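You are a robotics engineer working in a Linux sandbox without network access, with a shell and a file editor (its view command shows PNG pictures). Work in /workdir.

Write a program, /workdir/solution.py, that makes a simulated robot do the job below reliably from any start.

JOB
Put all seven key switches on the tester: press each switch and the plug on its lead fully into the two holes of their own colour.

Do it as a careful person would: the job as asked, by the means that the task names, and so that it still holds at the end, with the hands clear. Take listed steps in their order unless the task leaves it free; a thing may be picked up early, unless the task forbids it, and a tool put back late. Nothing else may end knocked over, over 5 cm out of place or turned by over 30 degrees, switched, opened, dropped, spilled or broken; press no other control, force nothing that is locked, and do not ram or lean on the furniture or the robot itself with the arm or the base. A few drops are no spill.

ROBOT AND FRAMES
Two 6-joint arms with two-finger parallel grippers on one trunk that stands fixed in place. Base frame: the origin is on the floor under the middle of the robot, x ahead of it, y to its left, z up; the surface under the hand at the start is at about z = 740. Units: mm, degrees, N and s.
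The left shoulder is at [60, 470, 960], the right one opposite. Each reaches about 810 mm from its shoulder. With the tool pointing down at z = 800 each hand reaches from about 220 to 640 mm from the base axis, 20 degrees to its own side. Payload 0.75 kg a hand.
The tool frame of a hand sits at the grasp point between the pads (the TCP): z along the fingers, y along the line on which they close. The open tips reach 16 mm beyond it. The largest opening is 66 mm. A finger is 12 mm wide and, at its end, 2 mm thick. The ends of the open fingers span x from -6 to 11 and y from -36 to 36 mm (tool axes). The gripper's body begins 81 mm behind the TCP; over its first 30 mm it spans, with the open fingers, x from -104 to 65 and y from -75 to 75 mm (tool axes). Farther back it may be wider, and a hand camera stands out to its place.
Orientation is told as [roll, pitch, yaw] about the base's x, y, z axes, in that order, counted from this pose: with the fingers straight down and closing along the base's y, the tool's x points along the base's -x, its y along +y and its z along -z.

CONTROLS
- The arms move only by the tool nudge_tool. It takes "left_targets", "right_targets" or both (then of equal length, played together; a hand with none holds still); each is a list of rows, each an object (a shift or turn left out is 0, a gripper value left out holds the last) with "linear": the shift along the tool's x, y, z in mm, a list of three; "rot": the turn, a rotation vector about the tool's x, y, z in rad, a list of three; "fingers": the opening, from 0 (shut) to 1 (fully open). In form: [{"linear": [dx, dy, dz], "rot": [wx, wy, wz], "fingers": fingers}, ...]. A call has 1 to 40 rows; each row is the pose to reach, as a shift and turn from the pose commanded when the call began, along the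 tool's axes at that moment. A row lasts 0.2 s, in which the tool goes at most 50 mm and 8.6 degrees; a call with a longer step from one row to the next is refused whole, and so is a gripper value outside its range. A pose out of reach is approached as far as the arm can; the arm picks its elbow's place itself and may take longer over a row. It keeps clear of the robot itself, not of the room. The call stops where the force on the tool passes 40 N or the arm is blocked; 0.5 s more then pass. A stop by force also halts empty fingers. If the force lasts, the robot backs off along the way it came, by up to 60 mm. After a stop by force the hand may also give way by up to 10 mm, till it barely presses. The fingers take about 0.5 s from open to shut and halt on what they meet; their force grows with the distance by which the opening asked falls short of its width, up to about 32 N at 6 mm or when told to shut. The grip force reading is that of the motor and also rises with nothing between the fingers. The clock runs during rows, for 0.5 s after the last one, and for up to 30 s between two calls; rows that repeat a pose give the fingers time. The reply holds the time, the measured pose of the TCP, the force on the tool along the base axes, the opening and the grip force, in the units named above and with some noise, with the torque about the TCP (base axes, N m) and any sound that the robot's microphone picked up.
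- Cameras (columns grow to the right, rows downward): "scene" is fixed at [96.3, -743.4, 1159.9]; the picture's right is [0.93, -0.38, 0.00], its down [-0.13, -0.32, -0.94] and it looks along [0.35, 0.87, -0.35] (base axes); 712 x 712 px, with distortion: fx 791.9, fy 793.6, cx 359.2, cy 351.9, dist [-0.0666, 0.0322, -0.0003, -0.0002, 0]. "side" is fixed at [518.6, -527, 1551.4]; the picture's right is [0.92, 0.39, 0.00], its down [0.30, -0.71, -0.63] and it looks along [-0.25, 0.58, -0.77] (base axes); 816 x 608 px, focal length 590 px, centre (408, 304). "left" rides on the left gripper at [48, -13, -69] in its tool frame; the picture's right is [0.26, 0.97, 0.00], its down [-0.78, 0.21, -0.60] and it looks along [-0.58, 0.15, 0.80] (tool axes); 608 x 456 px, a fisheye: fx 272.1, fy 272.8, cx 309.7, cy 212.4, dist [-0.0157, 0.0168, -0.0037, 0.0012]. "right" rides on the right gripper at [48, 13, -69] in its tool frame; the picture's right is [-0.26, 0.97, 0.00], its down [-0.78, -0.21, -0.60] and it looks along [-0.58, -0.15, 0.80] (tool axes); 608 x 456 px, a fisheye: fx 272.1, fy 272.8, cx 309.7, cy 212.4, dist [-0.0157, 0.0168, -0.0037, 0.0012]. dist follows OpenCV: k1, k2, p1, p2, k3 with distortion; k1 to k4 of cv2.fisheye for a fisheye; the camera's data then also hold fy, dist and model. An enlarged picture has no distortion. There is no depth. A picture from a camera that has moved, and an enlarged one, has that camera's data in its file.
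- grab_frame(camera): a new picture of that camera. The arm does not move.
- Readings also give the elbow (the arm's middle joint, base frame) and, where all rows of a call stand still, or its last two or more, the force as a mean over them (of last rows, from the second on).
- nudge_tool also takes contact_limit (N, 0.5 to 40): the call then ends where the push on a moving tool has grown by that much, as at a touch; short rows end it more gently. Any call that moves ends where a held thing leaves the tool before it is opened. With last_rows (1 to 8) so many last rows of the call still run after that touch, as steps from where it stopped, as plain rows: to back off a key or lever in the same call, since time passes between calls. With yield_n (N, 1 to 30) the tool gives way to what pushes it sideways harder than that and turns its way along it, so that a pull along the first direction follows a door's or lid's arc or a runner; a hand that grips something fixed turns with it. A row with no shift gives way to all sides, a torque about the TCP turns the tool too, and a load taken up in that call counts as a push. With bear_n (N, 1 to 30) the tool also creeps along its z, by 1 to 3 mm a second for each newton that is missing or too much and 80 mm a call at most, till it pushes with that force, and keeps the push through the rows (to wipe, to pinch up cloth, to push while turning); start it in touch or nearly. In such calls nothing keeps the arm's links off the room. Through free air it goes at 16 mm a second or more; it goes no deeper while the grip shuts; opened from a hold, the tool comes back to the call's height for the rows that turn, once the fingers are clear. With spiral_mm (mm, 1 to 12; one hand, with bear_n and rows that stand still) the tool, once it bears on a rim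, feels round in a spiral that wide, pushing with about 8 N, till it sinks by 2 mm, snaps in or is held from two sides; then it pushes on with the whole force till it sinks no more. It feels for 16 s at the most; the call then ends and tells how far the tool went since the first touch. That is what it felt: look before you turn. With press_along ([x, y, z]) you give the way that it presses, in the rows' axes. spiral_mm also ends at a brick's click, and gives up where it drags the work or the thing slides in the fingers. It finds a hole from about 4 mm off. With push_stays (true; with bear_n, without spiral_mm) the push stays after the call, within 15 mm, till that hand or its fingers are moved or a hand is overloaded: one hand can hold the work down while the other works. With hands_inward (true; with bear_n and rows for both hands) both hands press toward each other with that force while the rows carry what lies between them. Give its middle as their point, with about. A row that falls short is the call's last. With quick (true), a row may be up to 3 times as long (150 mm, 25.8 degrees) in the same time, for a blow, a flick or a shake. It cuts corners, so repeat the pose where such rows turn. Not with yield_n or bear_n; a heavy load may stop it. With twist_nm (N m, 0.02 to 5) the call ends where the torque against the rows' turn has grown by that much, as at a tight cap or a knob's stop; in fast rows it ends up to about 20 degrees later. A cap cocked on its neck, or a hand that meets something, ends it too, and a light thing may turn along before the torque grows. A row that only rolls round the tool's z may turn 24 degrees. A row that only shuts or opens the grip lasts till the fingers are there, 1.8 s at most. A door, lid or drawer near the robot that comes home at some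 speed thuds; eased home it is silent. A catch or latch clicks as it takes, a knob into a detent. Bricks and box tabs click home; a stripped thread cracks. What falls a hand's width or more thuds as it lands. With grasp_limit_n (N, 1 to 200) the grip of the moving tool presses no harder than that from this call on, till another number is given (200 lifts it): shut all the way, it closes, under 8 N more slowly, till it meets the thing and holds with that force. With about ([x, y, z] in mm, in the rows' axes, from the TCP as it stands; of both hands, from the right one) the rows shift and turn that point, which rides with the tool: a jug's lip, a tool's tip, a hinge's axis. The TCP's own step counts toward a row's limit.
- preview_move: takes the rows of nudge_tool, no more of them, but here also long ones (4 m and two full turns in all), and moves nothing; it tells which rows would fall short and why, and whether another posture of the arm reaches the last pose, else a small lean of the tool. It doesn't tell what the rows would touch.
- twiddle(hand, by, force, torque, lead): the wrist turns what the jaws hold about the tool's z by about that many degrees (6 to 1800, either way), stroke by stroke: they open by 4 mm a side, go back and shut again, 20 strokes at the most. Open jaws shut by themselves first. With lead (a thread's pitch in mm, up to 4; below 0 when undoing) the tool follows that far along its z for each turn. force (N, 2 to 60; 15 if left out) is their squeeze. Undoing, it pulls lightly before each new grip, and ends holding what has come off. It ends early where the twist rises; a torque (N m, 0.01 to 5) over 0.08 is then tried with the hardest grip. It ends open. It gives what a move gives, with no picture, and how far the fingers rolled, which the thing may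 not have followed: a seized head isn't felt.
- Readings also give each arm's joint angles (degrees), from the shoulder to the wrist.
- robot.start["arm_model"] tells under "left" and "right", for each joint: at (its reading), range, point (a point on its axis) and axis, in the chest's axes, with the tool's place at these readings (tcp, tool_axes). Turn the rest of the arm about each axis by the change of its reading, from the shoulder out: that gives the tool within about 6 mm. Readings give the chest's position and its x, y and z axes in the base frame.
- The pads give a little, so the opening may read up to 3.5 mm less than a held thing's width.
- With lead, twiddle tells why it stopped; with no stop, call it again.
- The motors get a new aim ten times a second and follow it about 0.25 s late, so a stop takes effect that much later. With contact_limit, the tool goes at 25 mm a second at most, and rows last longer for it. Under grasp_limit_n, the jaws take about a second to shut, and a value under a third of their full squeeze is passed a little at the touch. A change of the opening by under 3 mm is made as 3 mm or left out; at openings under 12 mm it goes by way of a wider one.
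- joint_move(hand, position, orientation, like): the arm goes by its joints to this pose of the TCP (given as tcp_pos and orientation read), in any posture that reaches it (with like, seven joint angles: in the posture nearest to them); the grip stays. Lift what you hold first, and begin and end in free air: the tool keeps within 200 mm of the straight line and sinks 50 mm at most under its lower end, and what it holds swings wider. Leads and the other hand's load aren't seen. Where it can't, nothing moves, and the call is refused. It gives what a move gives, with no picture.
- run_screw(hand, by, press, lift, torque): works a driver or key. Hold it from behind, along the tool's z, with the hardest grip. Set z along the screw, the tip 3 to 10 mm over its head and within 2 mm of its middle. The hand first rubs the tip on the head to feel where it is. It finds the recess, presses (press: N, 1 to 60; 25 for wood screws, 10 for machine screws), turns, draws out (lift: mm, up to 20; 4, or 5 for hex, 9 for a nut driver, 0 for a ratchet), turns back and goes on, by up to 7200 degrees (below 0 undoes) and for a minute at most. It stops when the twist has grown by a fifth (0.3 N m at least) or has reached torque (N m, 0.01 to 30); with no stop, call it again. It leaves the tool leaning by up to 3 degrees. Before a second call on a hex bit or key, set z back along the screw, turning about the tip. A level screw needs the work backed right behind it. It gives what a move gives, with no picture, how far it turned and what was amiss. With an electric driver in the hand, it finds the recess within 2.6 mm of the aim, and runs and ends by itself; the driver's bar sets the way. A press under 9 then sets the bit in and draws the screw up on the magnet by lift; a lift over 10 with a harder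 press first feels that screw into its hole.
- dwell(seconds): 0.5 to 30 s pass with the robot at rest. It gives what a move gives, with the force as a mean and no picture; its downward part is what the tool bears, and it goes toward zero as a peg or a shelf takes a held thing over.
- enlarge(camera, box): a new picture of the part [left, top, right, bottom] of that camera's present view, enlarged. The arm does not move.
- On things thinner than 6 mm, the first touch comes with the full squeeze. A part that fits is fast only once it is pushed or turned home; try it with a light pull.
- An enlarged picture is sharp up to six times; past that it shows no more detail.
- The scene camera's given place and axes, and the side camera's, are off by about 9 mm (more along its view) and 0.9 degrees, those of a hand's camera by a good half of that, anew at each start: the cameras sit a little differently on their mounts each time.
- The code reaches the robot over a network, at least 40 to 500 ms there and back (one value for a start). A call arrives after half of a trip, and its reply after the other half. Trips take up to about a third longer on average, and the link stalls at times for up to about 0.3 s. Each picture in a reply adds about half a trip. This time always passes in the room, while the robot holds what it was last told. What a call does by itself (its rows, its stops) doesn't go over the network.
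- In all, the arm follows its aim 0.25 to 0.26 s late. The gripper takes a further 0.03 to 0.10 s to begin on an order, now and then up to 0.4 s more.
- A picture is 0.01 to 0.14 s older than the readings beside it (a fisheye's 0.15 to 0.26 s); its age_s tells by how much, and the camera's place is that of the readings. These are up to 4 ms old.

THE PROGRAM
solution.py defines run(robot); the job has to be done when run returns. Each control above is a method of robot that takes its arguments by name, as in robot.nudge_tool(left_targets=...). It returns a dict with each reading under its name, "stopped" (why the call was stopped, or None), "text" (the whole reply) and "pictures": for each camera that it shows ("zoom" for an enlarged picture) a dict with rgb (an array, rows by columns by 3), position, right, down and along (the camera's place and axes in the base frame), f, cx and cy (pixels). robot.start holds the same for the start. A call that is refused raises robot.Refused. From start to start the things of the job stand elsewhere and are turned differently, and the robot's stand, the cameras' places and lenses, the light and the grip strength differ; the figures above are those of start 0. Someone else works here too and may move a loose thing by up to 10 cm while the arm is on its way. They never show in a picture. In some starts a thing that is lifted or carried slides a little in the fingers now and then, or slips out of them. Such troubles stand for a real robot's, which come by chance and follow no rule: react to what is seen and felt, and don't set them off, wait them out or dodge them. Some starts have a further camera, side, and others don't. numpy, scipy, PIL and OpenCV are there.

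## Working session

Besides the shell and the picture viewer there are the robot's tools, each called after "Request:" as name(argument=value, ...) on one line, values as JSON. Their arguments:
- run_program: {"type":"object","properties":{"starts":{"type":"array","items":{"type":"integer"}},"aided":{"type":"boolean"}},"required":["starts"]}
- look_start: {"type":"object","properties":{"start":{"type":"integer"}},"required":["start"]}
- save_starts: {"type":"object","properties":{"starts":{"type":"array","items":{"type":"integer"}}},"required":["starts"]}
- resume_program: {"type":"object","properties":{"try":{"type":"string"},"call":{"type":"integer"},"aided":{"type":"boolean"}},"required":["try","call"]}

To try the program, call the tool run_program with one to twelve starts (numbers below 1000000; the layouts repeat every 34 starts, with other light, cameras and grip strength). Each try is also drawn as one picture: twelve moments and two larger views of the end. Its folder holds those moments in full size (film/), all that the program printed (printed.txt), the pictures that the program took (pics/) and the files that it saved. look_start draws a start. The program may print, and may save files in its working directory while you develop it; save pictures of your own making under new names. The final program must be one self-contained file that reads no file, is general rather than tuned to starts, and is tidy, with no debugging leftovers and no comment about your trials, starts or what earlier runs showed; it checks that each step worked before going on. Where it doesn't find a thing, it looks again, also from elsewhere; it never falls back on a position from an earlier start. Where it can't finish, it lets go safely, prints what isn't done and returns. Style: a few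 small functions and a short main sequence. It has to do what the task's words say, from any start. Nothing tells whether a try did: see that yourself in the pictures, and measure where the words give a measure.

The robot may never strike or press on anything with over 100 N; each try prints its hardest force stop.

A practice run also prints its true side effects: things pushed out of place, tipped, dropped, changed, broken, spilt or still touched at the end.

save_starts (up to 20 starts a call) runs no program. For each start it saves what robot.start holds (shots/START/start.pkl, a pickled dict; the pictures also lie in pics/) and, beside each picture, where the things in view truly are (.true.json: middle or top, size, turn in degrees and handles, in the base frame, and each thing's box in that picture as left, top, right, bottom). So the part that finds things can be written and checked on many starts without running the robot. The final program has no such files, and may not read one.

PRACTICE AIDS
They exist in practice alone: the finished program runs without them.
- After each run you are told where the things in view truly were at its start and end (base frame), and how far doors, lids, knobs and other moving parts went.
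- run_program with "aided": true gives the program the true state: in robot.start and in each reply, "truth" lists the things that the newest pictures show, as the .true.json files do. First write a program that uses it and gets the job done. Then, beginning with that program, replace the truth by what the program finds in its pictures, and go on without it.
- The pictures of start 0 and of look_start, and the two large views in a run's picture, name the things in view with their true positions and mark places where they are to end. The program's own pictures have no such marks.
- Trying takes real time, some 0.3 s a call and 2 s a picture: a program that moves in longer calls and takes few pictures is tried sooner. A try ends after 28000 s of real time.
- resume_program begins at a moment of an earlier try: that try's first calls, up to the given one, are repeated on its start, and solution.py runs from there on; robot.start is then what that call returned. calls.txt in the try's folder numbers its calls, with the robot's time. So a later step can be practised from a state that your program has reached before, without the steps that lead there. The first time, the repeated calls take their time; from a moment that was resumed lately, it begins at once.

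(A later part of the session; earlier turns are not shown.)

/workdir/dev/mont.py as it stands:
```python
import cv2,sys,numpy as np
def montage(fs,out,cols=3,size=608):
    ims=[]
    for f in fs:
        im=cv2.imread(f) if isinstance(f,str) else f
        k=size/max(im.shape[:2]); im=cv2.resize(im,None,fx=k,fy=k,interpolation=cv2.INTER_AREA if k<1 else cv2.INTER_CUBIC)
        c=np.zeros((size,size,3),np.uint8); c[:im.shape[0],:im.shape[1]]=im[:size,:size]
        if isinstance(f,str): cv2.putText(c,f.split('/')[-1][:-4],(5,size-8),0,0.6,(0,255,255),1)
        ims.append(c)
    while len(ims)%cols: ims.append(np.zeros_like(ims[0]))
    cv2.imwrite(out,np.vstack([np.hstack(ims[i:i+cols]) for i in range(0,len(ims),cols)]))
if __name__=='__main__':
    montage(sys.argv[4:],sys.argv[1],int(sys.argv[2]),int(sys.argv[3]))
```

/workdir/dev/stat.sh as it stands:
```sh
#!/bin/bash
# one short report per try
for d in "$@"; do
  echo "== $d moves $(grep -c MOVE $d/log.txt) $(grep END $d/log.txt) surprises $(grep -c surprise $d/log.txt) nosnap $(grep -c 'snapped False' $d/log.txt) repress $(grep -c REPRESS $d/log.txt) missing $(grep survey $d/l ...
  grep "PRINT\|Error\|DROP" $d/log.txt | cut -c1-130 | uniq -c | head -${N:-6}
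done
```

```bash
cd /workdir && dev/stat.sh runs/033_*; grep -B14 -A12 "PRINT" runs/033_start115/log.txt | cut -c1-170
```

```text
== runs/033_start110 moves 17 [c652 t1342 f176] END surprises 0 nosnap 0 repress 0 missing 0 maxshort -0.67 0.32 
== runs/033_start111 moves 18 [c650 t1289 f182] END surprises 0 nosnap 0 repress 0 missing 0 maxshort -0.40 0.58 
== runs/033_start112 moves 19 [c712 t1474 f204] END surprises 0 nosnap 0 repress 0 missing 0 maxshort -0.39 0.24 
== runs/033_start113 moves 19 [c699 t1431 f188] END surprises 0 nosnap 0 repress 0 missing 0 maxshort -0.60 0.25 
== runs/033_start115 moves 20 [c802 t1444 f222] END surprises 0 nosnap 0 repress 0 missing 0 maxshort -0.37 0.20 
      1 PRINT the purple switch did not lie free
== runs/033_start116 moves 18 [c652 t1230 f182] END surprises 0 nosnap 0 repress 0 missing 0 maxshort -0.45 0.25 
== runs/033_start117 moves 20 [c848 t1656 f238] END surprises 0 nosnap 0 repress 0 missing 1 maxshort -0.35 0.25 
== runs/033_start118 moves 19 [c682 t1387 f188] END surprises 0 nosnap 0 repress 0 missing 0 maxshort -0.39 0.21 
== runs/033_start120 moves 18 [c659 t1409 f182] END surprises 0 nosnap 0 repress 0 missing 0 maxshort -1.08 0.22 
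== runs/033_start122 moves 19 [c699 t1265 f190] END surprises 0 nosnap 0 repress 0 missing 0 maxshort -0.58 0.23 
== runs/033_start123 moves 18 [c652 t1229 f182] END surprises 0 nosnap 0 repress 0 missing 0 maxshort -0.21 0.26 
== runs/033_start125 moves 20 [c711 t1284 f194] END surprises 0 nosnap 0 repress 0 missing 0 maxshort -0.46 0.37 
[c18 t34 f8] MOVE left orange switch p0 cost 0.32 (289 215 750 | 21) to (475 474 750 | 0) roll 0
    fit_part f9 agree 0.80 [ 0.16 -1.89 -0.98  0.42 -0.01  2.86]
    fit_part f10 agree 0.77 [ 0.   -0.13  0.05  0.19 -0.22 -0.03]
[c22 t41 f10]   located; tilt 1 off [ 0.17 -2.02 -0.93  0.62 -0.23  2.83]
[c27 t48 f10]   picked; opening 18.8 off [0.28 0.   0.86] force [ 0.  -0.7 -0.3]
[c30 t64 f10]   carried; opening 18.8
[c35 t73 f10]   let go
[c44 t89 f14] survey 14 missing [] tester [461.93 -39.4    4.23]
[c44 t89 f14] MOVE left purple switch p-10 cost 2.22 (325 109 750 | -37) to (295 494 750 | 0) roll 0
    fit_part f15 agree 0.87 [-1.86 -0.33  3.73 21.04 15.68 12.78]
    fit_part f16 agree 0.85 [-0.08  0.18 -0.11 -0.37 -0.49  0.29]
[c48 t97 f16]   located; tilt 26 off [-1.99 -0.15  3.72 20.76 15.1  13.02]
[c52 t103 f16]   picked; opening 18.3 off [0.78 0.   0.28] force [ 2.6 -2.2  0. ]
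[c56 t112 f16]   let go
PRINT the purple switch did not lie free
[c71 t142 f22] survey 14 missing [] tester [461.67 -40.32   4.18]
[c71 t142 f22] MOVE left purple switch p15 cost 3.02 (338 156 750 | -33) to (295 74 750 | 0) roll 0
    fit_part f23 agree 0.85 [-1.42 -0.17 -0.74 -0.41  1.43  4.76]
    fit_part f24 agree 0.91 [ 0.04  0.22  0.32  0.21 -1.48 -0.1 ]
[c75 t149 f24]   located; tilt 0 off [-1.39  0.06 -0.42 -0.14 -0.04  4.66]
[c78 t154 f24]   picked; opening 18.8 off [0.25 0.   0.93] force [-2.9  0.8  1.1]
[c81 t168 f24]   carried; opening 18.8
[c86 t177 f24]   let go
[c95 t193 f28] survey 14 missing [] tester [461.66 -40.35   4.19]
[c95 t193 f28] MOVE right red switch p-5 cost 0.90 (282 -125 750 | 25) to (335 -126 750 | -20) roll 0
    fit_part f29 agree 0.86 [ 0.25 -2.65  1.05 -0.19  1.14 -1.04]
    fit_part f30 agree 0.88 [ 1.28  0.51  0.56  0.04 -0.03 -0.1 ]
```

View /workdir/runs/033_start115/film.png

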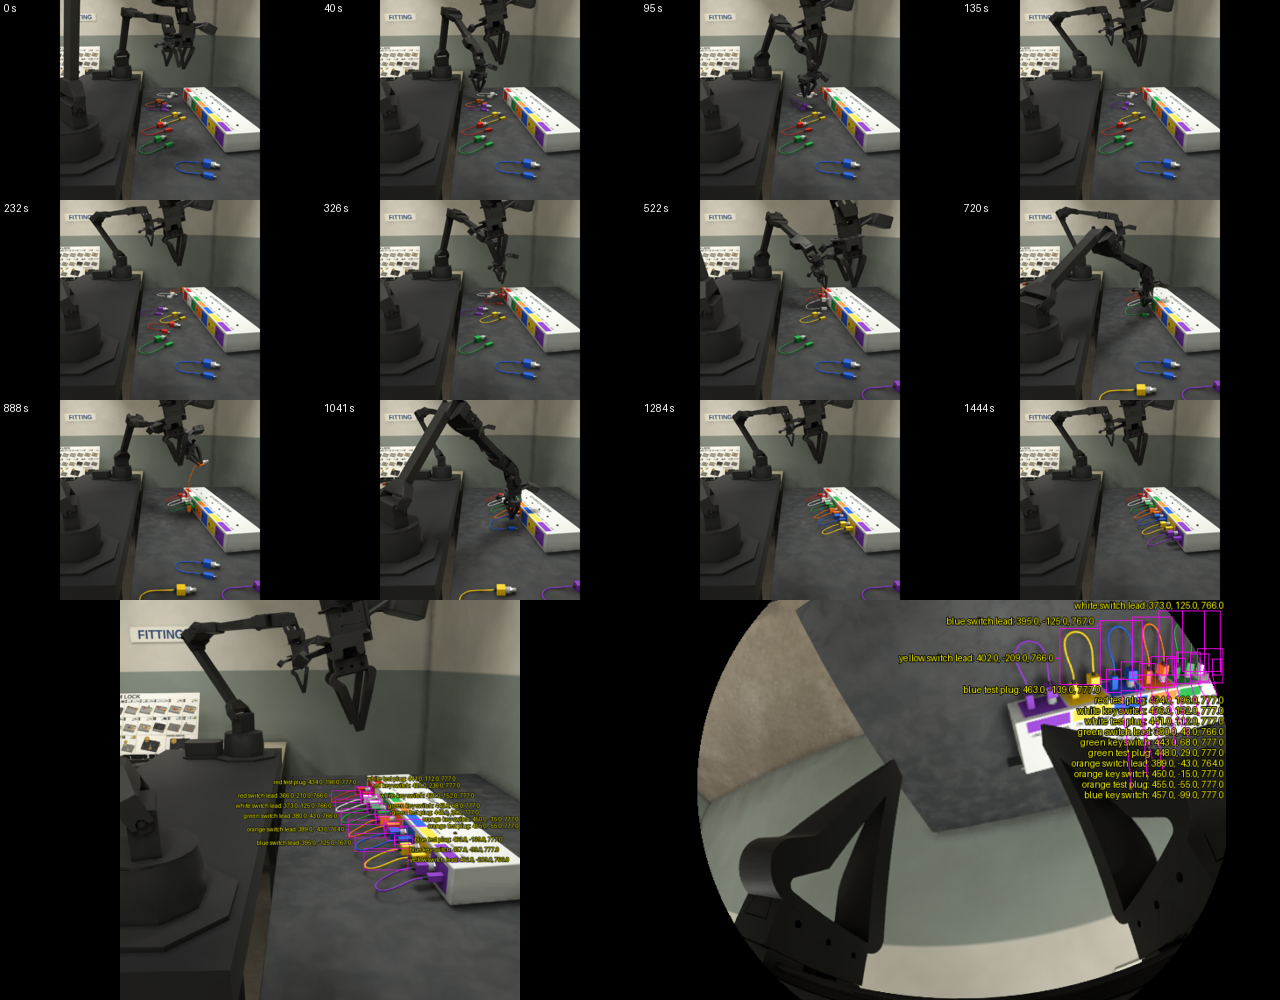

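```bash
cd /workdir && grep -n "survey\|MOVE" runs/033_start117/log.txt | cut -c1-150 | grep -B3 -A3 "missing \[(" ; grep -n "shortfall" runs/033_start120/log.txt | sort -k8 -g | awk '$NF<-0.6'
```

```text
105:[c201 t418 f56] MOVE left white plug p15 cost 0.13 (374 128 747 | -18) HOME (398 149 777 | -3) roll 5
130:[c236 t479 f66] survey 10 missing [] tester [404.46   0.61  -2.93]
131:[c236 t479 f66] MOVE right yellow switch p5 cost 0.25 (295 -3 750 | 15) to (416 -555 750 | 0) roll 0
138:[c276 t567 f80] survey 9 missing [('yellow', 'plug')] tester [404.48   0.66  -2.93]
139:[c276 t567 f80] MOVE right green switch p25 cost 0.67 (319 -212 750 | -16) HOME (385 106 777 | -3) roll 25
187:[c342 t698 f96] survey 9 missing [] tester [404.82   1.13  -2.89]
188:[c342 t698 f96] MOVE left green plug p15 cost 0.07 (357 39 746 | -33) HOME (394 66 777 | -3) roll 0
166:[c271 t600 f72]   shortfall green switch -1.08
```

Request:
run_program(starts=[204,205,206,207,208,209,210,211,216,223,226,227])

```text
start 204: the program ran to its end; ended at 1233 s after 687 calls; force stops 0; side effects: none; picture: runs/034_start204/film.png
truly, at the start (base frame, mm): red switch lead middle [353.0, -39.0, 744.0]; red key switch middle [421.0, -19.0, 750.0], turned -96.0 degrees; red test plug middle [418.0, -71.0, 746.0], turned -96.0 degrees; white switch lead middle [335.0, 385.0, 744.0]; white key switch middle [391.0, 430.0, 750.0], turned -74.0 degrees; white test plug middle [408.0, 380.0, 746.0], turned -74.0 degrees; green switch lead middle [315.0, -120.0, 744.0]; green key switch middle [386.0, -125.0, 750.0], turned -117.0 degrees; green test plug middle [364.0, -173.0, 746.0], turned -117.0 degrees; orange switch lead middle [326.0, 244.0, 744.0]; orange key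 switch middle [368.0, 302.0, 750.0], turned -58.0 degrees; orange test plug middle [397.0, 259.0, 746.0], turned -58.0 degrees; blue switch lead middle [339.0, -277.0, 744.0]; blue key switch middle [403.0, -245.0, 750.0], turned -86.0 degrees; blue test plug middle [409.0, -297.0, 746.0], turned -86.0 degrees; yellow switch lead middle [377.0, 64.0, 744.0]
truly, at the end (base frame, mm): red switch lead middle [427.0, 326.0, 767.0]; red key switch middle [490.0, 351.0, 777.0], turned -86.0 degrees; red test plug middle [495.0, 311.0, 777.0], turned -86.0 degrees; white switch lead middle [433.0, 241.0, 766.0]; white key switch middle [496.0, 267.0, 777.0], turned -86.0 degrees; white test plug middle [501.0, 227.0, 777.0], turned -86.0 degrees; green switch lead middle [439.0, 157.0, 767.0]; green key switch middle [502.0, 183.0, 777.0], turned -86.0 degrees; green test plug middle [507.0, 143.0, 777.0], turned -86.0 degrees; orange switch lead middle [446.0, 73.0, 765.0]; orange key switch middle [508.0, 99.0, 777.0], turned -86.0 degrees; orange test plug middle [513.0, 59.0, 777.0], turned -86.0 degrees; blue switch lead middle [451.0, -8.0, 766.0]; blue key switch middle [514.0, 16.0, 777.0], turned -86.0 degrees; blue test plug middle [519.0, -24.0, 777.0], turned -86.0 degrees; yellow switch lead middle [457.0, -93.0, 765.0]

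start 205: the program ran to its end; ended at 1326 s after 717 calls; force stops 0; side effects: none; picture: runs/034_start205/film.png
truly, at the start (base frame, mm): red switch lead middle [359.0, -135.0, 744.0]; red key switch middle [427.0, -115.0, 750.0], turned -96.0 degrees; red test plug middle [424.0, -167.0, 746.0], turned -96.0 degrees; white switch lead middle [307.0, 311.0, 744.0]; white key switch middle [368.0, 349.0, 750.0], turned -81.0 degrees; white test plug middle [378.0, 298.0, 746.0], turned -81.0 degrees; green switch lead middle [299.0, -223.0, 744.0]; green key switch middle [371.0, -217.0, 750.0], turned -107.0 degrees; green test plug middle [357.0, -267.0, 746.0], turned -107.0 degrees; orange switch lead middle [301.0, 171.0, 744.0]; orange key switch middle [359.0, 213.0, 750.0], turned -76.0 degrees; orange test plug middle [373.0, 163.0, 746.0], turned -76.0 degrees; blue switch lead middle [345.0, -359.0, 744.0]; blue key switch middle [406.0, -323.0, 750.0], turned -81.0 degrees; blue test plug middle [416.0, -374.0, 746.0], turned -81.0 degrees; yellow switch lead middle [285.0, -9.0, 744.0]
truly, at the end (base frame, mm): red switch lead middle [409.0, 195.0, 765.0]; red key switch middle [471.0, 221.0, 777.0], turned -85.0 degrees; red test plug middle [476.0, 181.0, 777.0], turned -84.0 degrees; white switch lead middle [416.0, 110.0, 766.0]; white key switch middle [479.0, 138.0, 777.0], turned -85.0 degrees; white test plug middle [484.0, 98.0, 777.0], turned -85.0 degrees; green switch lead middle [424.0, 29.0, 766.0]; green key switch middle [486.0, 54.0, 777.0], turned -85.0 degrees; green test plug middle [492.0, 14.0, 777.0], turned -85.0 degrees; orange switch lead middle [432.0, -58.0, 765.0]; orange key switch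 middle [494.0, -30.0, 777.0], turned -85.0 degrees; orange test plug middle [500.0, -69.0, 777.0], turned -84.0 degrees; blue switch lead middle [439.0, -138.0, 767.0]; blue key switch middle [502.0, -113.0, 777.0], turned -85.0 degrees; blue test plug middle [507.0, -153.0, 777.0], turned -84.0 degrees; yellow switch lead middle [447.0, -224.0, 766.0]

start 206: the program ran to its end; ended at 1323 s after 667 calls; force stops 0; side effects: none; picture: runs/034_start206/film.png
truly, at the start (base frame, mm): red switch lead middle [231.0, -145.0, 744.0]; red key switch middle [295.0, -114.0, 750.0], turned -86.0 degrees; red test plug middle [300.0, -166.0, 746.0], turned -86.0 degrees; white switch lead middle [371.0, 318.0, 744.0]; white key switch middle [406.0, 380.0, 750.0], turned -52.0 degrees; white test plug middle [440.0, 340.0, 746.0], turned -52.0 degrees; green switch lead middle [264.0, -214.0, 744.0]; green key switch middle [336.0, -222.0, 750.0], turned -118.0 degrees; green test plug middle [312.0, -269.0, 746.0], turned -118.0 degrees; orange switch lead middle [284.0, 211.0, 744.0]; orange key switch middle [355.0, 203.0, 750.0], turned -119.0 degrees; orange test plug middle [331.0, 157.0, 746.0], turned -119.0 degrees; blue switch lead middle [365.0, -396.0, 744.0]; blue key switch middle [434.0, -411.0, 750.0], turned -124.0 degrees; blue test plug middle [407.0, -455.0, 746.0], turned -124.0 degrees; yellow switch lead middle [341.0, -103.0, 744.0]
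truly, at the end (base frame, mm): red switch lead middle [403.0, 246.0, 766.0]; red key switch middle [467.0, 270.0, 777.0], turned -88.0 degrees; red test plug middle [470.0, 230.0, 777.0], turned -87.0 degrees; white switch lead middle [406.0, 163.0, 765.0]; white key switch middle [470.0, 186.0, 777.0], turned -88.0 degrees; white test plug middle [473.0, 146.0, 777.0], turned -87.0 degrees; green switch lead middle [410.0, 80.0, 766.0]; green key switch middle [473.0, 102.0, 777.0], turned -87.0 degrees; green test plug middle [477.0, 62.0, 777.0], turned -88.0 degrees; orange switch lead middle [414.0, -6.0, 765.0]; orange key switch middle [477.0, 18.0, 777.0], turned -88.0 degrees; orange test plug middle [480.0, -22.0, 777.0], turned -87.0 degrees; blue switch lead middle [417.0, -90.0, 766.0]; blue key switch middle [481.0, -66.0, 777.0], turned -88.0 degrees; blue test plug middle [484.0, -106.0, 777.0], turned -87.0 degrees; yellow switch lead middle [421.0, -164.0, 766.0]

start 207: the program ran to its end; ended at 1575 s after 711 calls; force stops 0; side effects: none; picture: runs/034_start207/film.png
truly, at the start (base frame, mm): red switch lead middle [422.0, 24.0, 744.0]; red key switch middle [495.0, 24.0, 750.0], turned -115.0 degrees; red test plug middle [475.0, -24.0, 746.0], turned -115.0 degrees; white switch lead middle [342.0, 435.0, 744.0]; white key switch middle [409.0, 463.0, 750.0], turned -90.0 degrees; white test plug middle [411.0, 411.0, 746.0], turned -90.0 degrees; green switch lead middle [273.0, -120.0, 744.0]; green key switch middle [327.0, -73.0, 750.0], turned -71.0 degrees; green test plug middle [345.0, -122.0, 746.0], turned -71.0 degrees; orange switch lead middle [429.0, 240.0, 744.0]; orange key switch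 middle [482.0, 286.0, 750.0], turned -73.0 degrees; orange test plug middle [502.0, 238.0, 746.0], turned -71.0 degrees; blue switch lead middle [317.0, -202.0, 744.0]; blue key switch middle [388.0, -197.0, 750.0], turned -107.0 degrees; blue test plug middle [374.0, -247.0, 746.0], turned -107.0 degrees; yellow switch lead middle [347.0, 53.0, 744.0]
truly, at the end (base frame, mm): red switch lead middle [467.0, 390.0, 767.0]; red key switch middle [531.0, 414.0, 777.0], turned -89.0 degrees; red test plug middle [534.0, 374.0, 777.0], turned -89.0 degrees; white switch lead middle [468.0, 308.0, 765.0]; white key switch middle [532.0, 330.0, 777.0], turned -89.0 degrees; white test plug middle [535.0, 290.0, 777.0], turned -89.0 degrees; green switch lead middle [469.0, 225.0, 765.0]; green key switch middle [534.0, 246.0, 777.0], turned -89.0 degrees; green test plug middle [536.0, 206.0, 777.0], turned -89.0 degrees; orange switch lead middle [471.0, 141.0, 765.0]; orange key switch middle [535.0, 162.0, 777.0], turned -89.0 degrees; orange test plug middle [537.0, 122.0, 777.0], turned -89.0 degrees; blue switch lead middle [472.0, 58.0, 767.0]; blue key switch middle [536.0, 79.0, 777.0], turned -90.0 degrees; blue test plug middle [538.0, 38.0, 777.0], turned -89.0 degrees; yellow switch lead middle [473.0, -28.0, 766.0]

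start 208: the program ran to its end; ended at 1179 s after 650 calls; force stops 0; side effects: none; picture: runs/034_start208/film.png
truly, at the start (base frame, mm): red switch lead middle [216.0, -169.0, 744.0]; red key switch middle [265.0, -117.0, 750.0], turned -65.0 degrees; red test plug middle [288.0, -163.0, 746.0], turned -65.0 degrees; white switch lead middle [347.0, 409.0, 744.0]; white key switch middle [418.0, 405.0, 750.0], turned -115.0 degrees; white test plug middle [398.0, 358.0, 746.0], turned -115.0 degrees; green switch lead middle [232.0, -289.0, 744.0]; green key switch middle [274.0, -232.0, 750.0], turned -59.0 degrees; green test plug middle [303.0, -275.0, 746.0], turned -59.0 degrees; orange switch lead middle [258.0, 160.0, 744.0]; orange key switch middle [303.0, 215.0, 750.0], turned -62.0 degrees; orange test plug middle [329.0, 170.0, 746.0], turned -62.0 degrees; blue switch lead middle [347.0, -424.0, 744.0]; blue key switch middle [384.0, -363.0, 750.0], turned -54.0 degrees; blue test plug middle [416.0, -404.0, 746.0], turned -54.0 degrees; yellow switch lead middle [223.0, -62.0, 744.0]
truly, at the end (base frame, mm): red switch lead middle [308.0, 233.0, 766.0]; red key switch middle [370.0, 261.0, 777.0], turned -84.0 degrees; red test plug middle [376.0, 221.0, 777.0], turned -83.0 degrees; white switch lead middle [318.0, 149.0, 765.0]; white key switch middle [380.0, 177.0, 777.0], turned -84.0 degrees; white test plug middle [386.0, 138.0, 777.0], turned -83.0 degrees; green switch lead middle [327.0, 67.0, 766.0]; green key switch middle [389.0, 94.0, 777.0], turned -83.0 degrees; green test plug middle [395.0, 54.0, 777.0], turned -83.0 degrees; orange switch lead middle [338.0, -19.0, 765.0]; orange key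 switch middle [399.0, 10.0, 777.0], turned -84.0 degrees; orange test plug middle [405.0, -29.0, 777.0], turned -83.0 degrees; blue switch lead middle [346.0, -101.0, 766.0]; blue key switch middle [408.0, -73.0, 777.0], turned -84.0 degrees; blue test plug middle [414.0, -113.0, 777.0], turned -83.0 degrees; yellow switch lead middle [356.0, -185.0, 765.0]

start 209: the program ran to its end; ended at 4382 s after 2276 calls; force stops 0; side effects: none; picture: runs/034_start209/film.png
truly, at the start (base frame, mm): red switch lead middle [236.0, -21.0, 744.0]; red key switch middle [301.0, 9.0, 750.0], turned -88.0 degrees; red test plug middle [305.0, -43.0, 746.0], turned -88.0 degrees; white switch lead middle [295.0, 341.0, 744.0]; white key switch middle [355.0, 371.0, 750.0], turned -79.0 degrees; white test plug middle [367.0, 321.0, 746.0], turned -79.0 degrees; green switch lead middle [277.0, -133.0, 744.0]; green key switch middle [334.0, -89.0, 750.0], turned -75.0 degrees; green test plug middle [349.0, -139.0, 746.0], turned -75.0 degrees; orange switch lead middle [217.0, 284.0, 744.0]; orange key switch middle [284.0, 309.0, 750.0], turned -92.0 degrees; orange test plug middle [284.0, 257.0, 746.0], turned -92.0 degrees; blue switch lead middle [301.0, -361.0, 744.0]; blue key switch middle [338.0, -300.0, 750.0], turned -53.0 degrees; blue test plug middle [370.0, -341.0, 746.0], turned -53.0 degrees; yellow switch lead middle [307.0, 37.0, 744.0]
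truly, at the end (base frame, mm): red switch lead middle [351.0, 320.0, 766.0]; red key switch middle [416.0, 340.0, 777.0], turned -91.0 degrees; red test plug middle [417.0, 300.0, 777.0], turned -91.0 degrees; white switch lead middle [351.0, 244.0, 765.0]; white key switch middle [415.0, 256.0, 777.0], turned -91.0 degrees; white test plug middle [416.0, 216.0, 777.0], turned -90.0 degrees; green switch lead middle [349.0, 152.0, 766.0]; green key switch middle [414.0, 172.0, 777.0], turned -91.0 degrees; green test plug middle [415.0, 132.0, 777.0], turned -91.0 degrees; orange switch lead middle [348.0, 67.0, 765.0]; orange key switch middle [413.0, 88.0, 777.0], turned -91.0 degrees; orange test plug middle [414.0, 48.0, 777.0], turned -90.0 degrees; blue switch lead middle [347.0, -14.0, 766.0]; blue key switch middle [412.0, 4.0, 777.0], turned -90.0 degrees; blue test plug middle [413.0, -36.0, 777.0], turned -91.0 degrees; yellow switch lead middle [408.0, 390.0, 766.0]
the yellow plug did not lie free
the yellow plug is not where it was
the yellow plug is not where it was
the yellow plug is not where it was
the yellow plug did not lie free
the yellow plug is not where it was
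the yellow plug is not where it was
the yellow plug is not where it was
the yellow plug is not where it was
the yellow plug is not where it was
the yellow plug is not where it was
the yellow plug is not where it was
the yellow plug is not where it was
the yellow plug is not where it was
the yellow plug is not where it was
the yellow plug is not where it was
the yellow plug is not where it was
the yellow plug is not where it was
the yellow plug is not where it was
the yellow plug is not where it was
the yellow plug is not where it was
the yellow plug is not where it was
the yellow plug is not where it was
the yellow plug is not where it was
the yellow plug is not where it was
the yellow plug is not where it was
the yellow plug is not where it was
the yellow plug is not where it was
the yellow plug is not where it was
the yellow plug is not where it was
the yellow plug is not where it was
the yellow plug is not where it was
the yellow plug is not where it was
the yellow plug is not where it was
the yellow plug is not where it was
the yellow plug is not where it was
the yellow plug is not where it was
the yellow plug is not where it was
the yellow plug is not where it was
the yellow plug is not where it was
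the yellow plug is not where it was
the yellow plug is not where it was
the yellow plug is not where it was
the yellow plug is not where it was
the yellow plug is not where it was
Not done: purple plug, purple switch, yellow plug, yellow switch

start 210: the program ran to its end; ended at 1326 s after 677 calls; force stops 0; side effects: none; picture: runs/034_start210/film.png
truly, at the start (base frame, mm): red switch lead middle [261.0, -79.0, 744.0]; red key switch middle [333.0, -76.0, 750.0], turned -110.0 degrees; red test plug middle [317.0, -126.0, 746.0], turned -110.0 degrees; white switch lead middle [259.0, 312.0, 744.0]; white key switch middle [316.0, 356.0, 750.0], turned -75.0 degrees; white test plug middle [332.0, 307.0, 746.0], turned -75.0 degrees; green switch lead middle [235.0, -184.0, 744.0]; green key switch middle [307.0, -185.0, 750.0], turned -113.0 degrees; green test plug middle [288.0, -234.0, 746.0], turned -113.0 degrees; orange switch lead middle [321.0, 247.0, 744.0]; orange key switch middle [392.0, 255.0, 750.0], turned -105.0 degrees; orange test plug middle [379.0, 205.0, 746.0], turned -105.0 degrees; blue switch lead middle [323.0, -350.0, 744.0]; blue key switch middle [368.0, -295.0, 750.0], turned -61.0 degrees; blue test plug middle [394.0, -340.0, 746.0], turned -61.0 degrees; yellow switch lead middle [257.0, 41.0, 744.0]
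truly, at the end (base frame, mm): red switch lead middle [388.0, 268.0, 768.0]; red key switch middle [453.0, 286.0, 777.0], turned -92.0 degrees; red test plug middle [454.0, 246.0, 777.0], turned -92.0 degrees; white switch lead middle [386.0, 184.0, 764.0]; white key switch middle [451.0, 203.0, 777.0], turned -92.0 degrees; white test plug middle [451.0, 162.0, 777.0], turned -91.0 degrees; green switch lead middle [383.0, 101.0, 766.0]; green key switch middle [448.0, 118.0, 777.0], turned -92.0 degrees; green test plug middle [449.0, 78.0, 777.0], turned -92.0 degrees; orange switch lead middle [381.0, 14.0, 765.0]; orange key switch middle [446.0, 35.0, 777.0], turned -92.0 degrees; orange test plug middle [447.0, -6.0, 777.0], turned -91.0 degrees; blue switch lead middle [379.0, -67.0, 766.0]; blue key switch middle [444.0, -49.0, 777.0], turned -92.0 degrees; blue test plug middle [444.0, -90.0, 777.0], turned -92.0 degrees; yellow switch lead middle [377.0, -152.0, 765.0]

start 211: the program ran to its end; ended at 1354 s after 667 calls; force stops 0; side effects: none; picture: runs/034_start211/film.png
truly, at the start (base frame, mm): red switch lead middle [327.0, -179.0, 744.0]; red key switch middle [390.0, -146.0, 750.0], turned -84.0 degrees; red test plug middle [397.0, -198.0, 746.0], turned -84.0 degrees; white switch lead middle [282.0, 302.0, 744.0]; white key switch middle [353.0, 311.0, 750.0], turned -105.0 degrees; white test plug middle [341.0, 260.0, 746.0], turned -105.0 degrees; green switch lead middle [237.0, -327.0, 744.0]; green key switch middle [282.0, -271.0, 750.0], turned -61.0 degrees; green test plug middle [309.0, -316.0, 746.0], turned -61.0 degrees; orange switch lead middle [315.0, 144.0, 744.0]; orange key switch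 middle [382.0, 170.0, 750.0], turned -91.0 degrees; orange test plug middle [383.0, 118.0, 746.0], turned -91.0 degrees; blue switch lead middle [287.0, -406.0, 744.0]; blue key switch middle [345.0, -364.0, 750.0], turned -77.0 degrees; blue test plug middle [358.0, -414.0, 746.0], turned -76.0 degrees; yellow switch lead middle [242.0, -137.0, 744.0]
truly, at the end (base frame, mm): red switch lead middle [395.0, 124.0, 766.0]; red key switch middle [458.0, 149.0, 777.0], turned -87.0 degrees; red test plug middle [462.0, 109.0, 777.0], turned -86.0 degrees; white switch lead middle [399.0, 39.0, 767.0]; white key switch middle [463.0, 65.0, 777.0], turned -87.0 degrees; white test plug middle [467.0, 25.0, 777.0], turned -86.0 degrees; green switch lead middle [404.0, -42.0, 766.0]; green key switch middle [468.0, -19.0, 777.0], turned -87.0 degrees; green test plug middle [472.0, -59.0, 777.0], turned -86.0 degrees; orange switch lead middle [410.0, -126.0, 764.0]; orange key switch middle [473.0, -103.0, 777.0], turned -87.0 degrees; orange test plug middle [477.0, -142.0, 777.0], turned -86.0 degrees; blue switch lead middle [415.0, -211.0, 766.0]; blue key switch middle [478.0, -186.0, 777.0], turned -87.0 degrees; blue test plug middle [482.0, -226.0, 777.0], turned -86.0 degrees; yellow switch lead middle [420.0, -295.0, 765.0]

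start 216: the program ran to its end; ended at 1580 s after 699 calls; force stops 0; side effects: none; picture: runs/034_start216/film.png
truly, at the start (base frame, mm): red switch lead middle [300.0, -199.0, 744.0]; red key switch middle [364.0, -162.0, 750.0], turned -81.0 degrees; red test plug middle [369.0, -216.0, 746.0], turned -80.0 degrees; white switch lead middle [411.0, 353.0, 744.0]; white key switch middle [478.0, 376.0, 750.0], turned -93.0 degrees; white test plug middle [477.0, 324.0, 746.0], turned -93.0 degrees; green switch lead middle [259.0, -290.0, 744.0]; green key switch middle [322.0, -256.0, 750.0], turned -84.0 degrees; green test plug middle [329.0, -308.0, 746.0], turned -84.0 degrees; orange switch lead middle [325.0, 127.0, 744.0]; orange key switch middle [391.0, 154.0, 750.0], turned -90.0 degrees; orange test plug middle [393.0, 102.0, 746.0], turned -90.0 degrees; blue switch lead middle [338.0, -392.0, 744.0]; blue key switch middle [400.0, -357.0, 750.0], turned -83.0 degrees; blue test plug middle [408.0, -409.0, 746.0], turned -83.0 degrees; yellow switch lead middle [296.0, -118.0, 744.0]
truly, at the end (base frame, mm): red switch lead middle [409.0, 216.0, 766.0]; red key switch middle [474.0, 233.0, 777.0], turned -93.0 degrees; red test plug middle [474.0, 193.0, 777.0], turned -93.0 degrees; white switch lead middle [405.0, 131.0, 765.0]; white key switch middle [470.0, 150.0, 777.0], turned -93.0 degrees; white test plug middle [470.0, 109.0, 777.0], turned -92.0 degrees; green switch lead middle [401.0, 49.0, 766.0]; green key switch middle [466.0, 66.0, 777.0], turned -92.0 degrees; green test plug middle [466.0, 26.0, 777.0], turned -93.0 degrees; orange switch lead middle [397.0, -38.0, 766.0]; orange key switch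 middle [462.0, -18.0, 777.0], turned -93.0 degrees; orange test plug middle [462.0, -59.0, 777.0], turned -92.0 degrees; blue switch lead middle [393.0, -119.0, 766.0]; blue key switch middle [459.0, -102.0, 777.0], turned -93.0 degrees; blue test plug middle [458.0, -142.0, 777.0], turned -92.0 degrees; yellow switch lead middle [390.0, -204.0, 765.0]

start 223: the program ran to its end; ended at 1247 s after 646 calls; force stops 0; side effects: none; picture: runs/034_start223/film.png
truly, at the start (base frame, mm): red switch lead middle [262.0, -124.0, 744.0]; red key switch middle [333.0, -117.0, 750.0], turned -106.0 degrees; red test plug middle [320.0, -168.0, 746.0], turned -106.0 degrees; white switch lead middle [260.0, 295.0, 744.0]; white key switch middle [322.0, 330.0, 750.0], turned -83.0 degrees; white test plug middle [330.0, 279.0, 746.0], turned -83.0 degrees; green switch lead middle [247.0, -244.0, 744.0]; green key switch middle [312.0, -216.0, 750.0], turned -89.0 degrees; green test plug middle [315.0, -268.0, 746.0], turned -89.0 degrees; orange switch lead middle [259.0, 148.0, 744.0]; orange key switch middle [302.0, 205.0, 750.0], turned -59.0 degrees; orange test plug middle [330.0, 161.0, 746.0], turned -59.0 degrees; blue switch lead middle [388.0, -402.0, 744.0]; blue key switch middle [459.0, -409.0, 750.0], turned -118.0 degrees; blue test plug middle [437.0, -456.0, 746.0], turned -118.0 degrees; yellow switch lead middle [308.0, -11.0, 744.0]
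truly, at the end (base frame, mm): red switch lead middle [415.0, 225.0, 768.0]; red key switch middle [482.0, 237.0, 777.0], turned -97.0 degrees; red test plug middle [479.0, 197.0, 777.0], turned -97.0 degrees; white switch lead middle [405.0, 140.0, 766.0]; white key switch middle [472.0, 154.0, 777.0], turned -97.0 degrees; white test plug middle [469.0, 113.0, 777.0], turned -97.0 degrees; green switch lead middle [395.0, 59.0, 766.0]; green key switch middle [461.0, 70.0, 777.0], turned -97.0 degrees; green test plug middle [458.0, 30.0, 777.0], turned -97.0 degrees; orange switch lead middle [384.0, -27.0, 766.0]; orange key switch middle [451.0, -13.0, 777.0], turned -97.0 degrees; orange test plug middle [447.0, -53.0, 777.0], turned -97.0 degrees; blue switch lead middle [374.0, -109.0, 766.0]; blue key switch middle [440.0, -97.0, 777.0], turned -97.0 degrees; blue test plug middle [437.0, -136.0, 777.0], turned -97.0 degrees; yellow switch lead middle [363.0, -192.0, 766.0]

start 226: the program ran to its end; ended at 1290 s after 676 calls; force stops 0; side effects: none; picture: runs/034_start226/film.png
truly, at the start (base frame, mm): red switch lead middle [374.0, -168.0, 744.0]; red key switch middle [427.0, -122.0, 750.0], turned -71.0 degrees; red test plug middle [447.0, -170.0, 746.0], turned -71.0 degrees; white switch lead middle [299.0, 282.0, 744.0]; white key switch middle [351.0, 331.0, 750.0], turned -69.0 degrees; white test plug middle [371.0, 283.0, 746.0], turned -69.0 degrees; green switch lead middle [292.0, -253.0, 744.0]; green key switch middle [346.0, -208.0, 750.0], turned -74.0 degrees; green test plug middle [366.0, -255.0, 746.0], turned -71.0 degrees; orange switch lead middle [347.0, 220.0, 744.0]; orange key switch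 middle [419.0, 222.0, 750.0], turned -110.0 degrees; orange test plug middle [402.0, 173.0, 746.0], turned -110.0 degrees; blue switch lead middle [316.0, -399.0, 744.0]; blue key switch middle [377.0, -361.0, 750.0], turned -81.0 degrees; blue test plug middle [387.0, -412.0, 746.0], turned -80.0 degrees; yellow switch lead middle [337.0, -45.0, 744.0]
truly, at the end (base frame, mm): red switch lead middle [443.0, 231.0, 765.0]; red key switch middle [508.0, 250.0, 777.0], turned -91.0 degrees; red test plug middle [509.0, 209.0, 777.0], turned -90.0 degrees; white switch lead middle [441.0, 146.0, 766.0]; white key switch middle [506.0, 166.0, 777.0], turned -91.0 degrees; white test plug middle [507.0, 125.0, 777.0], turned -91.0 degrees; green switch lead middle [439.0, 63.0, 766.0]; green key switch middle [504.0, 82.0, 777.0], turned -92.0 degrees; green test plug middle [506.0, 42.0, 777.0], turned -91.0 degrees; orange switch lead middle [438.0, -23.0, 766.0]; orange key switch middle [503.0, -2.0, 777.0], turned -91.0 degrees; orange test plug middle [504.0, -42.0, 777.0], turned -91.0 degrees; blue switch lead middle [437.0, -104.0, 767.0]; blue key switch middle [502.0, -86.0, 777.0], turned -92.0 degrees; blue test plug middle [503.0, -126.0, 777.0], turned -91.0 degrees; yellow switch lead middle [435.0, -190.0, 765.0]

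start 227: the program ran to its end; ended at 1380 s after 680 calls; force stops 0; side effects: none; picture: runs/034_start227/film.png
truly, at the start (base frame, mm): red switch lead middle [219.0, -103.0, 744.0]; red key switch middle [277.0, -62.0, 750.0], turned -77.0 degrees; red test plug middle [291.0, -112.0, 746.0], turned -77.0 degrees; white switch lead middle [345.0, 391.0, 744.0]; white key switch middle [413.0, 416.0, 750.0], turned -92.0 degrees; white test plug middle [412.0, 364.0, 746.0], turned -92.0 degrees; green switch lead middle [315.0, -151.0, 744.0]; green key switch middle [384.0, -132.0, 750.0], turned -97.0 degrees; green test plug middle [380.0, -184.0, 746.0], turned -97.0 degrees; orange switch lead middle [292.0, 205.0, 744.0]; orange key switch middle [340.0, 257.0, 750.0], turned -65.0 degrees; orange test plug middle [364.0, 211.0, 746.0], turned -65.0 degrees; blue switch lead middle [346.0, -342.0, 744.0]; blue key switch middle [417.0, -351.0, 750.0], turned -120.0 degrees; blue test plug middle [393.0, -397.0, 746.0], turned -120.0 degrees; yellow switch lead middle [310.0, 107.0, 748.0]
truly, at the end (base frame, mm): red switch lead middle [356.0, 278.0, 765.0]; red key switch middle [421.0, 297.0, 777.0], turned -91.0 degrees; red test plug middle [422.0, 257.0, 777.0], turned -90.0 degrees; white switch lead middle [355.0, 193.0, 765.0]; white key switch middle [420.0, 213.0, 777.0], turned -91.0 degrees; white test plug middle [421.0, 173.0, 777.0], turned -90.0 degrees; green switch lead middle [354.0, 110.0, 766.0]; green key switch middle [419.0, 129.0, 777.0], turned -90.0 degrees; green test plug middle [420.0, 89.0, 777.0], turned -91.0 degrees; orange switch lead middle [354.0, 24.0, 765.0]; orange key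 switch middle [418.0, 45.0, 777.0], turned -91.0 degrees; orange test plug middle [420.0, 5.0, 777.0], turned -90.0 degrees; blue switch lead middle [353.0, -59.0, 766.0]; blue key switch middle [417.0, -39.0, 777.0], turned -91.0 degrees; blue test plug middle [419.0, -79.0, 777.0], turned -90.0 degrees; yellow switch lead middle [353.0, -148.0, 767.0]
```

```bash
cd /workdir && N=3 dev/stat.sh runs/034_*; grep -v "^      c\|sight f" runs/034_start209/log.txt | grep -n "" | sed -n '1,400p' | grep "MOVE\|PRINT\|located\|picked\|carried\|survey.*\[(\|~ .*thud\|wider" | cut -c1-150 | head -70
```

```text
== runs/034_start204 moves 19 [c687 t1233 f192] END surprises 0 nosnap 0 repress 0 missing 0 maxshort -0.59 0.32 
== runs/034_start205 moves 20 [c717 t1326 f198] END surprises 0 nosnap 0 repress 0 missing 0 maxshort -0.94 0.45 
== runs/034_start206 moves 18 [c667 t1323 f182] END surprises 0 nosnap 0 repress 0 missing 0 maxshort -0.39 0.69 
== runs/034_start207 moves 19 [c711 t1575 f188] END surprises 0 nosnap 0 repress 0 missing 0 maxshort -0.90 0.27 
== runs/034_start208 moves 18 [c650 t1179 f182] END surprises 0 nosnap 0 repress 0 missing 0 maxshort -0.22 0.21 
== runs/034_start209 moves 60 [c2276 t4382 f911] END surprises 0 nosnap 0 repress 0 missing 12 maxshort -0.11 0.41 
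      1 PRINT the yellow plug did not lie free
      3 PRINT the yellow plug is not where it was
      1 PRINT the yellow plug did not lie free
== runs/034_start210 moves 19 [c677 t1326 f188] END surprises 0 nosnap 0 repress 0 missing 0 maxshort -0.22 0.38 
== runs/034_start211 moves 19 [c667 t1354 f188] END surprises 0 nosnap 0 repress 0 missing 0 maxshort -0.46 0.24 
== runs/034_start216 moves 19 [c699 t1580 f190] END surprises 0 nosnap 0 repress 0 missing 0 maxshort -0.40 0.33 
== runs/034_start223 moves 18 [c646 t1247 f182] END surprises 0 nosnap 0 repress 0 missing 0 maxshort -0.35 0.24 
== runs/034_start226 moves 19 [c676 t1290 f188] END surprises 0 nosnap 0 repress 0 missing 0 maxshort -0.71 0.40 
== runs/034_start227 moves 19 [c680 t1380 f188] END surprises 0 nosnap 0 repress 0 missing 0 maxshort -0.15 0.35 
2:[c18 t35 f8] MOVE left white switch p-5 cost 0.10 (354 368 750 | 13) to (462 480 750 | 0) roll 0
5:[c22 t41 f10]   located; tilt 0 off [-2.    0.29  1.43 -0.3   0.37 -1.43]
6:[c25 t46 f10]   picked; opening 18.6 off [-0.33  0.    0.19] force [ 0.1 -1.  -0.8]
7:[c28 t60 f10]   carried; opening 18.6
10:[c42 t85 f14] MOVE left orange switch p-10 cost 0.62 (280 309 750 | -5) to (282 440 750 | -40) roll 0
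13:[c46 t91 f16]   located; tilt 0 off [ 0.43  1.06  1.36 -0.07  0.24  2.87]
14:[c49 t96 f16]   picked; opening 19.0 off [0.93 0.   0.08] force [-0.8 -0.2 -0.4]
15:[c52 t110 f16]   carried; opening 18.6
18:[c66 t136 f20] MOVE left red switch p10 cost 0.22 (293 8 750 | -4) HOME (411 338 777 | -2) roll 5
21:[c72 t146 f23]   located; tilt 1 off [-0.58  1.12 -1.4   0.08  0.5   5.07]
22:[c77 t153 f23]   picked; opening 20.1 off [-0.42  0.    1.71] force [-3.   7.5  1.4]
23:[c80 t169 f23]   carried; opening 20.5
32:[c121 t236 f38] MOVE left red plug p10 cost 0.37 (393 274 746 | -25) HOME (422 296 777 | -2) roll 0
35:[c127 t244 f41]   located; tilt 0 off [-1.78  0.73  0.42  0.15  0.29  9.05]
36:[c131 t249 f41]   picked; opening 11.8 off [-0.97  0.   -0.52] force [-2.   1.1  0.4]
45:[c173 t319 f56] MOVE left yellow plug p-20 cost 9.49 (398 366 746 | 134) to (282 -18 746 | 0) roll 0
52:[c177 t329 f58]   located; tilt 48 off [ 3.16  6.4  20.36 -0.02 48.47  5.52]
53:[c181 t335 f58]   picked; opening 0.4 off [-0.61  0.   -0.28] force [-1.2 -0.5  0. ]
55:PRINT the yellow plug did not lie free
57:[c217 t407 f72] MOVE left purple switch p-5 cost 2.01 (266 203 750 | 30) to (342 40 750 | 20) roll 0
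60:[c221 t412 f74]   located; tilt 1 off [ 0.79 -0.2   0.4  -0.45  0.51 -4.48]
61:[c225 t418 f74]   picked; opening 18.6 off [-0.54  0.    0.61] force [-2.   1.1  1.3]
62:[c228 t433 f74]   carried; opening 18.6
64:[c259 t487 f86] survey 11 missing [('yellow', 'switch')] tester [427.99  63.7   -1.78]
65:[c259 t487 f86] MOVE left white switch p5 cost 0.00 (466 479 750 | -1) HOME (409 252 777 | -2) roll 0
68:[c265 t496 f89]   located; tilt 0 off [-0.66 -0.74  0.98 -0.22 -0.08 -0.59]
69:[c270 t503 f89]   picked; opening 18.6 off [-1.94  0.   -0.49] force [-0.4 -0.3  1.5]
70:[c273 t518 f89]   carried; opening 18.6
78:[c314 t584 f104] survey 10 missing [('yellow', 'switch')] tester [428.09  63.47  -1.81]
79:[c314 t584 f104] MOVE left white plug p10 cost 0.10 (390 190 746 | -16) HOME (419 212 777 | -2) roll 0
82:[c320 t591 f107]   located; tilt 0 off [-1.79 -0.15  0.27  0.25  0.35  5.03]
83:[c324 t597 f107]   picked; opening 11.8 off [-0.58  0.    1.12] force [-1.3  1.5 -0.2]
92:[c367 t668 f122] MOVE right green switch p10 cost 0.40 (324 -95 750 | 18) to (342 -100 750 | -20) roll 0
95:[c371 t675 f124]   located; tilt 1 off [ 2.03 -0.75  2.85  0.06  0.96 -3.78]
96:[c374 t680 f124]   picked; opening 18.6 off [-0.56  0.    0.16] force [-4.1 -4.7  2.2]
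97:[c377 t694 f124]   carried; opening 18.6
99:[c408 t748 f136] survey 9 missing [('yellow', 'switch')] tester [427.98  63.27  -1.83]
100:[c408 t748 f136] MOVE left green switch p40 cost 0.47 (340 -97 750 | -28) HOME (406 168 777 | -2) roll 5
103:[c414 t758 f139]   located; tilt 0 off [-0.94  0.9  -1.69  0.05 -0.16  4.82]
104:[c417 t762 f139]   picked; opening 18.6 off [0.38 0.   0.31] force [-1.8  5.   2.9]
105:[c420 t777 f139]   carried; opening 18.6
113:[c462 t847 f154] survey 8 missing [('yellow', 'switch')] tester [427.94  63.24  -1.85]
114:[c462 t847 f154] MOVE left green plug p20 cost 0.03 (389 103 747 | -9) HOME (416 128 777 | -2) roll 5
117:[c468 t855 f157]   located; tilt 0 off [-1.99  2.45 -0.28  0.07 -0.28 -5.94]
118:[c471 t859 f157]   picked; opening 11.8 off [-0.4  0.   0.2] force [-0.1  1.8  1.2]
127:[c514 t932 f172] MOVE right purple switch p15 cost 0.31 (343 39 750 | 21) to (462 -420 750 | 0) roll 0
130:[c518 t940 f174]   located; tilt 0 off [ 2.67  1.7   3.3  -0.22 -0.24 -2.78]
131:[c523 t947 f174]   picked; opening 18.6 off [0.44 0.   2.12] force [-0.8 -0.3  3.6]
132:[c526 t965 f174]   carried; opening 18.6
134:[c557 t1020 f186] survey 7 missing [('yellow', 'switch')] tester [427.65  63.14  -1.85]
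135:[c557 t1020 f186] MOVE left orange switch p20 cost 0.81 (283 439 750 | -45) HOME (403 84 777 | -2) roll 0
138:[c563 t1031 f189]   located; tilt 0 off [-0.36  0.41  0.43  0.21  0.01  2.39]
139:[c567 t1037 f189]   picked; opening 18.6 off [-0.07  0.    0.8 ] force [-2.6 -1.5  0.7]
140:[c570 t1053 f189]   carried; opening 18.6
148:[c622 t1142 f204] survey 6 missing [('yellow', 'switch')] tester [427.6   63.06  -1.85]
149:[c622 t1142 f204] MOVE left orange plug p25 cost 0.13 (393 23 746 | -12) HOME (413 44 777 | -2) roll 0
152:[c628 t1150 f207]   located; tilt 1 off [-1.87  0.2   0.06 -0.28 -0.48  2.8 ]
153:[c631 t1155 f207]   picked; opening 11.8 off [0.84 0.   0.17] force [ 0.1 -1.3 -0.1]
161:[c680 t1239 f222] survey 5 missing [('yellow', 'switch')] tester [427.63  63.03  -1.86]
162:[c680 t1239 f222] MOVE right blue switch p5 cost 0.42 (322 -309 750 | 34) HOME (401 -0 777 | -2) roll 25
165:[c686 t1250 f225]   located; tilt 1 off [ 3.23 -3.47  1.96 -0.08  1.33  1.41]
166:[c689 t1255 f225]   picked; opening 18.6 off [0.3  0.   0.33] force [-0.7 -0.3  1.2]
167:[c692 t1270 f225]   carried; opening 19.0
175:[c734 t1340 f240] survey 4 missing [('yellow', 'switch')] tester [428.17  63.34  -1.8 ]
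176:[c734 t1340 f240] MOVE right blue plug p20 cost 0.21 (374 -62 747 | -27) HOME (411 -40 777 | -2) roll 10
179:[c740 t1350 f243]   located; tilt 0 off [ 0.27 -1.62  1.05  0.35 -0.11  2.45]
180:[c743 t1354 f243]   picked; opening 11.8 off [0.36 0.   1.14] force [-0.7 -1.1  1.1]
188:[c786 t1426 f258] survey 3 missing [('yellow', 'switch')] tester [428.07  63.14  -1.81]
189:[c786 t1426 f258] MOVE left yellow plug p15 cost 8.23 (420 397 747 | 113) to (482 422 746 | 0) roll 0
196:PRINT the yellow plug is not where it was
```

View /workdir/runs/034_start209/film.png

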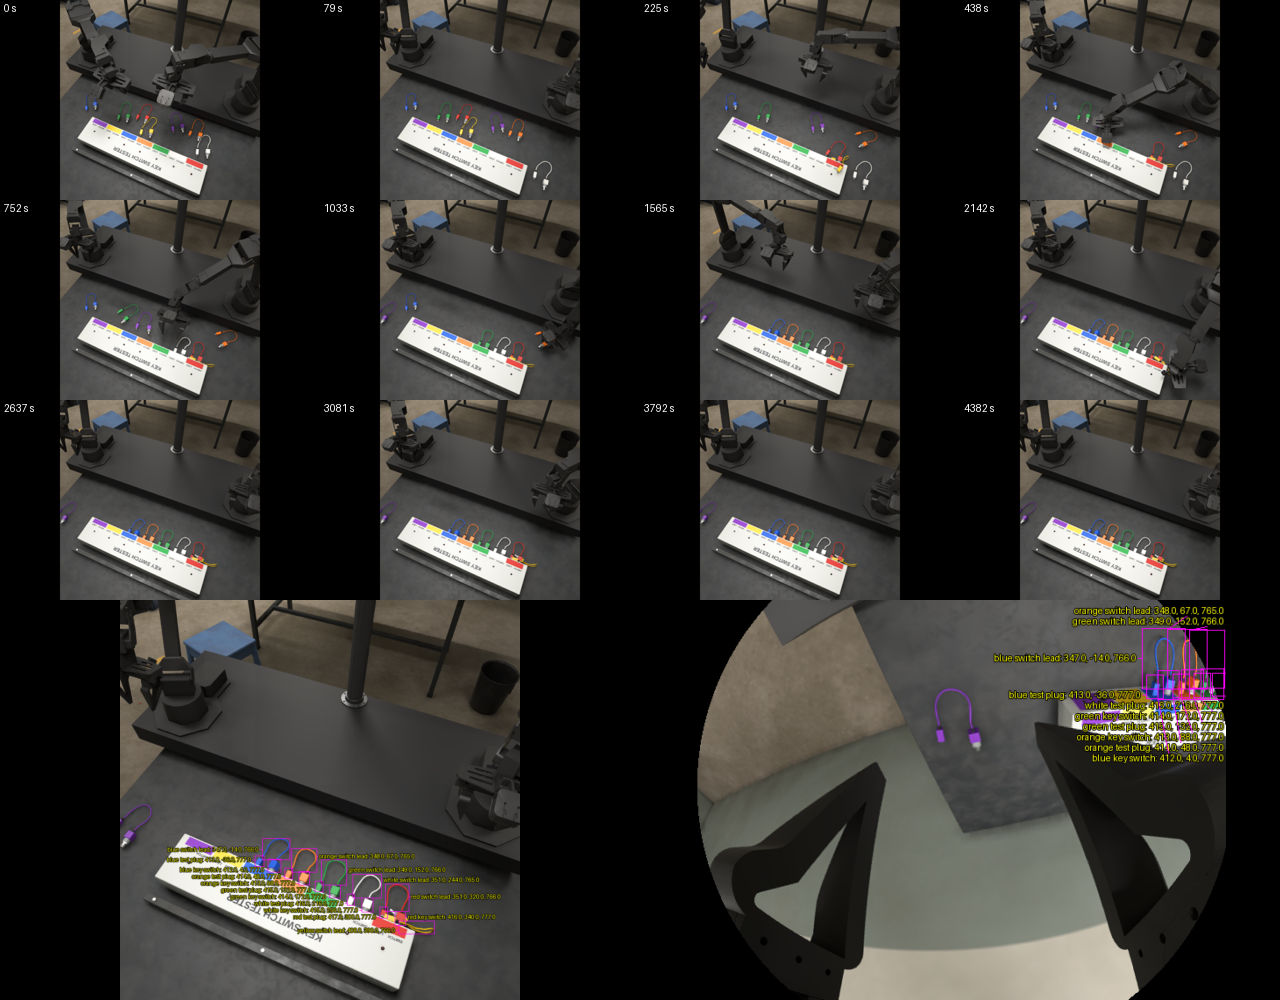

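```bash
cd /workdir && d=runs/034_start209; ls $d | head -8; python3 dev/mont.py tmp/m.png 3 500 $d/fit_022.jpg $d/fit_023.jpg $d/fit_024.jpg $d/fit_026.jpg $d/fit_041.jpg $d/fit_058.jpg; grep -h "picked; opening" runs/03[0-4]*/log.txt | awk '{print $6}' | sort -g | uniq -c
```

```text
calls.txt
film
film.png
fit_001.jpg
fit_002.jpg
fit_003.jpg
fit_004.jpg
fit_005.jpg
      1 0.4
      1 1.5
     42 11.7
     92 11.8
     96 11.9
     76 12.0
     16 12.1
     12 12.2
      1 17.8
      1 18.2
      1 18.3
      1 18.5
      8 18.6
    112 18.7
     85 18.8
    316 18.9
     42 19.0
     39 19.1
      1 19.2
      1 20.1
      1 23.7
```

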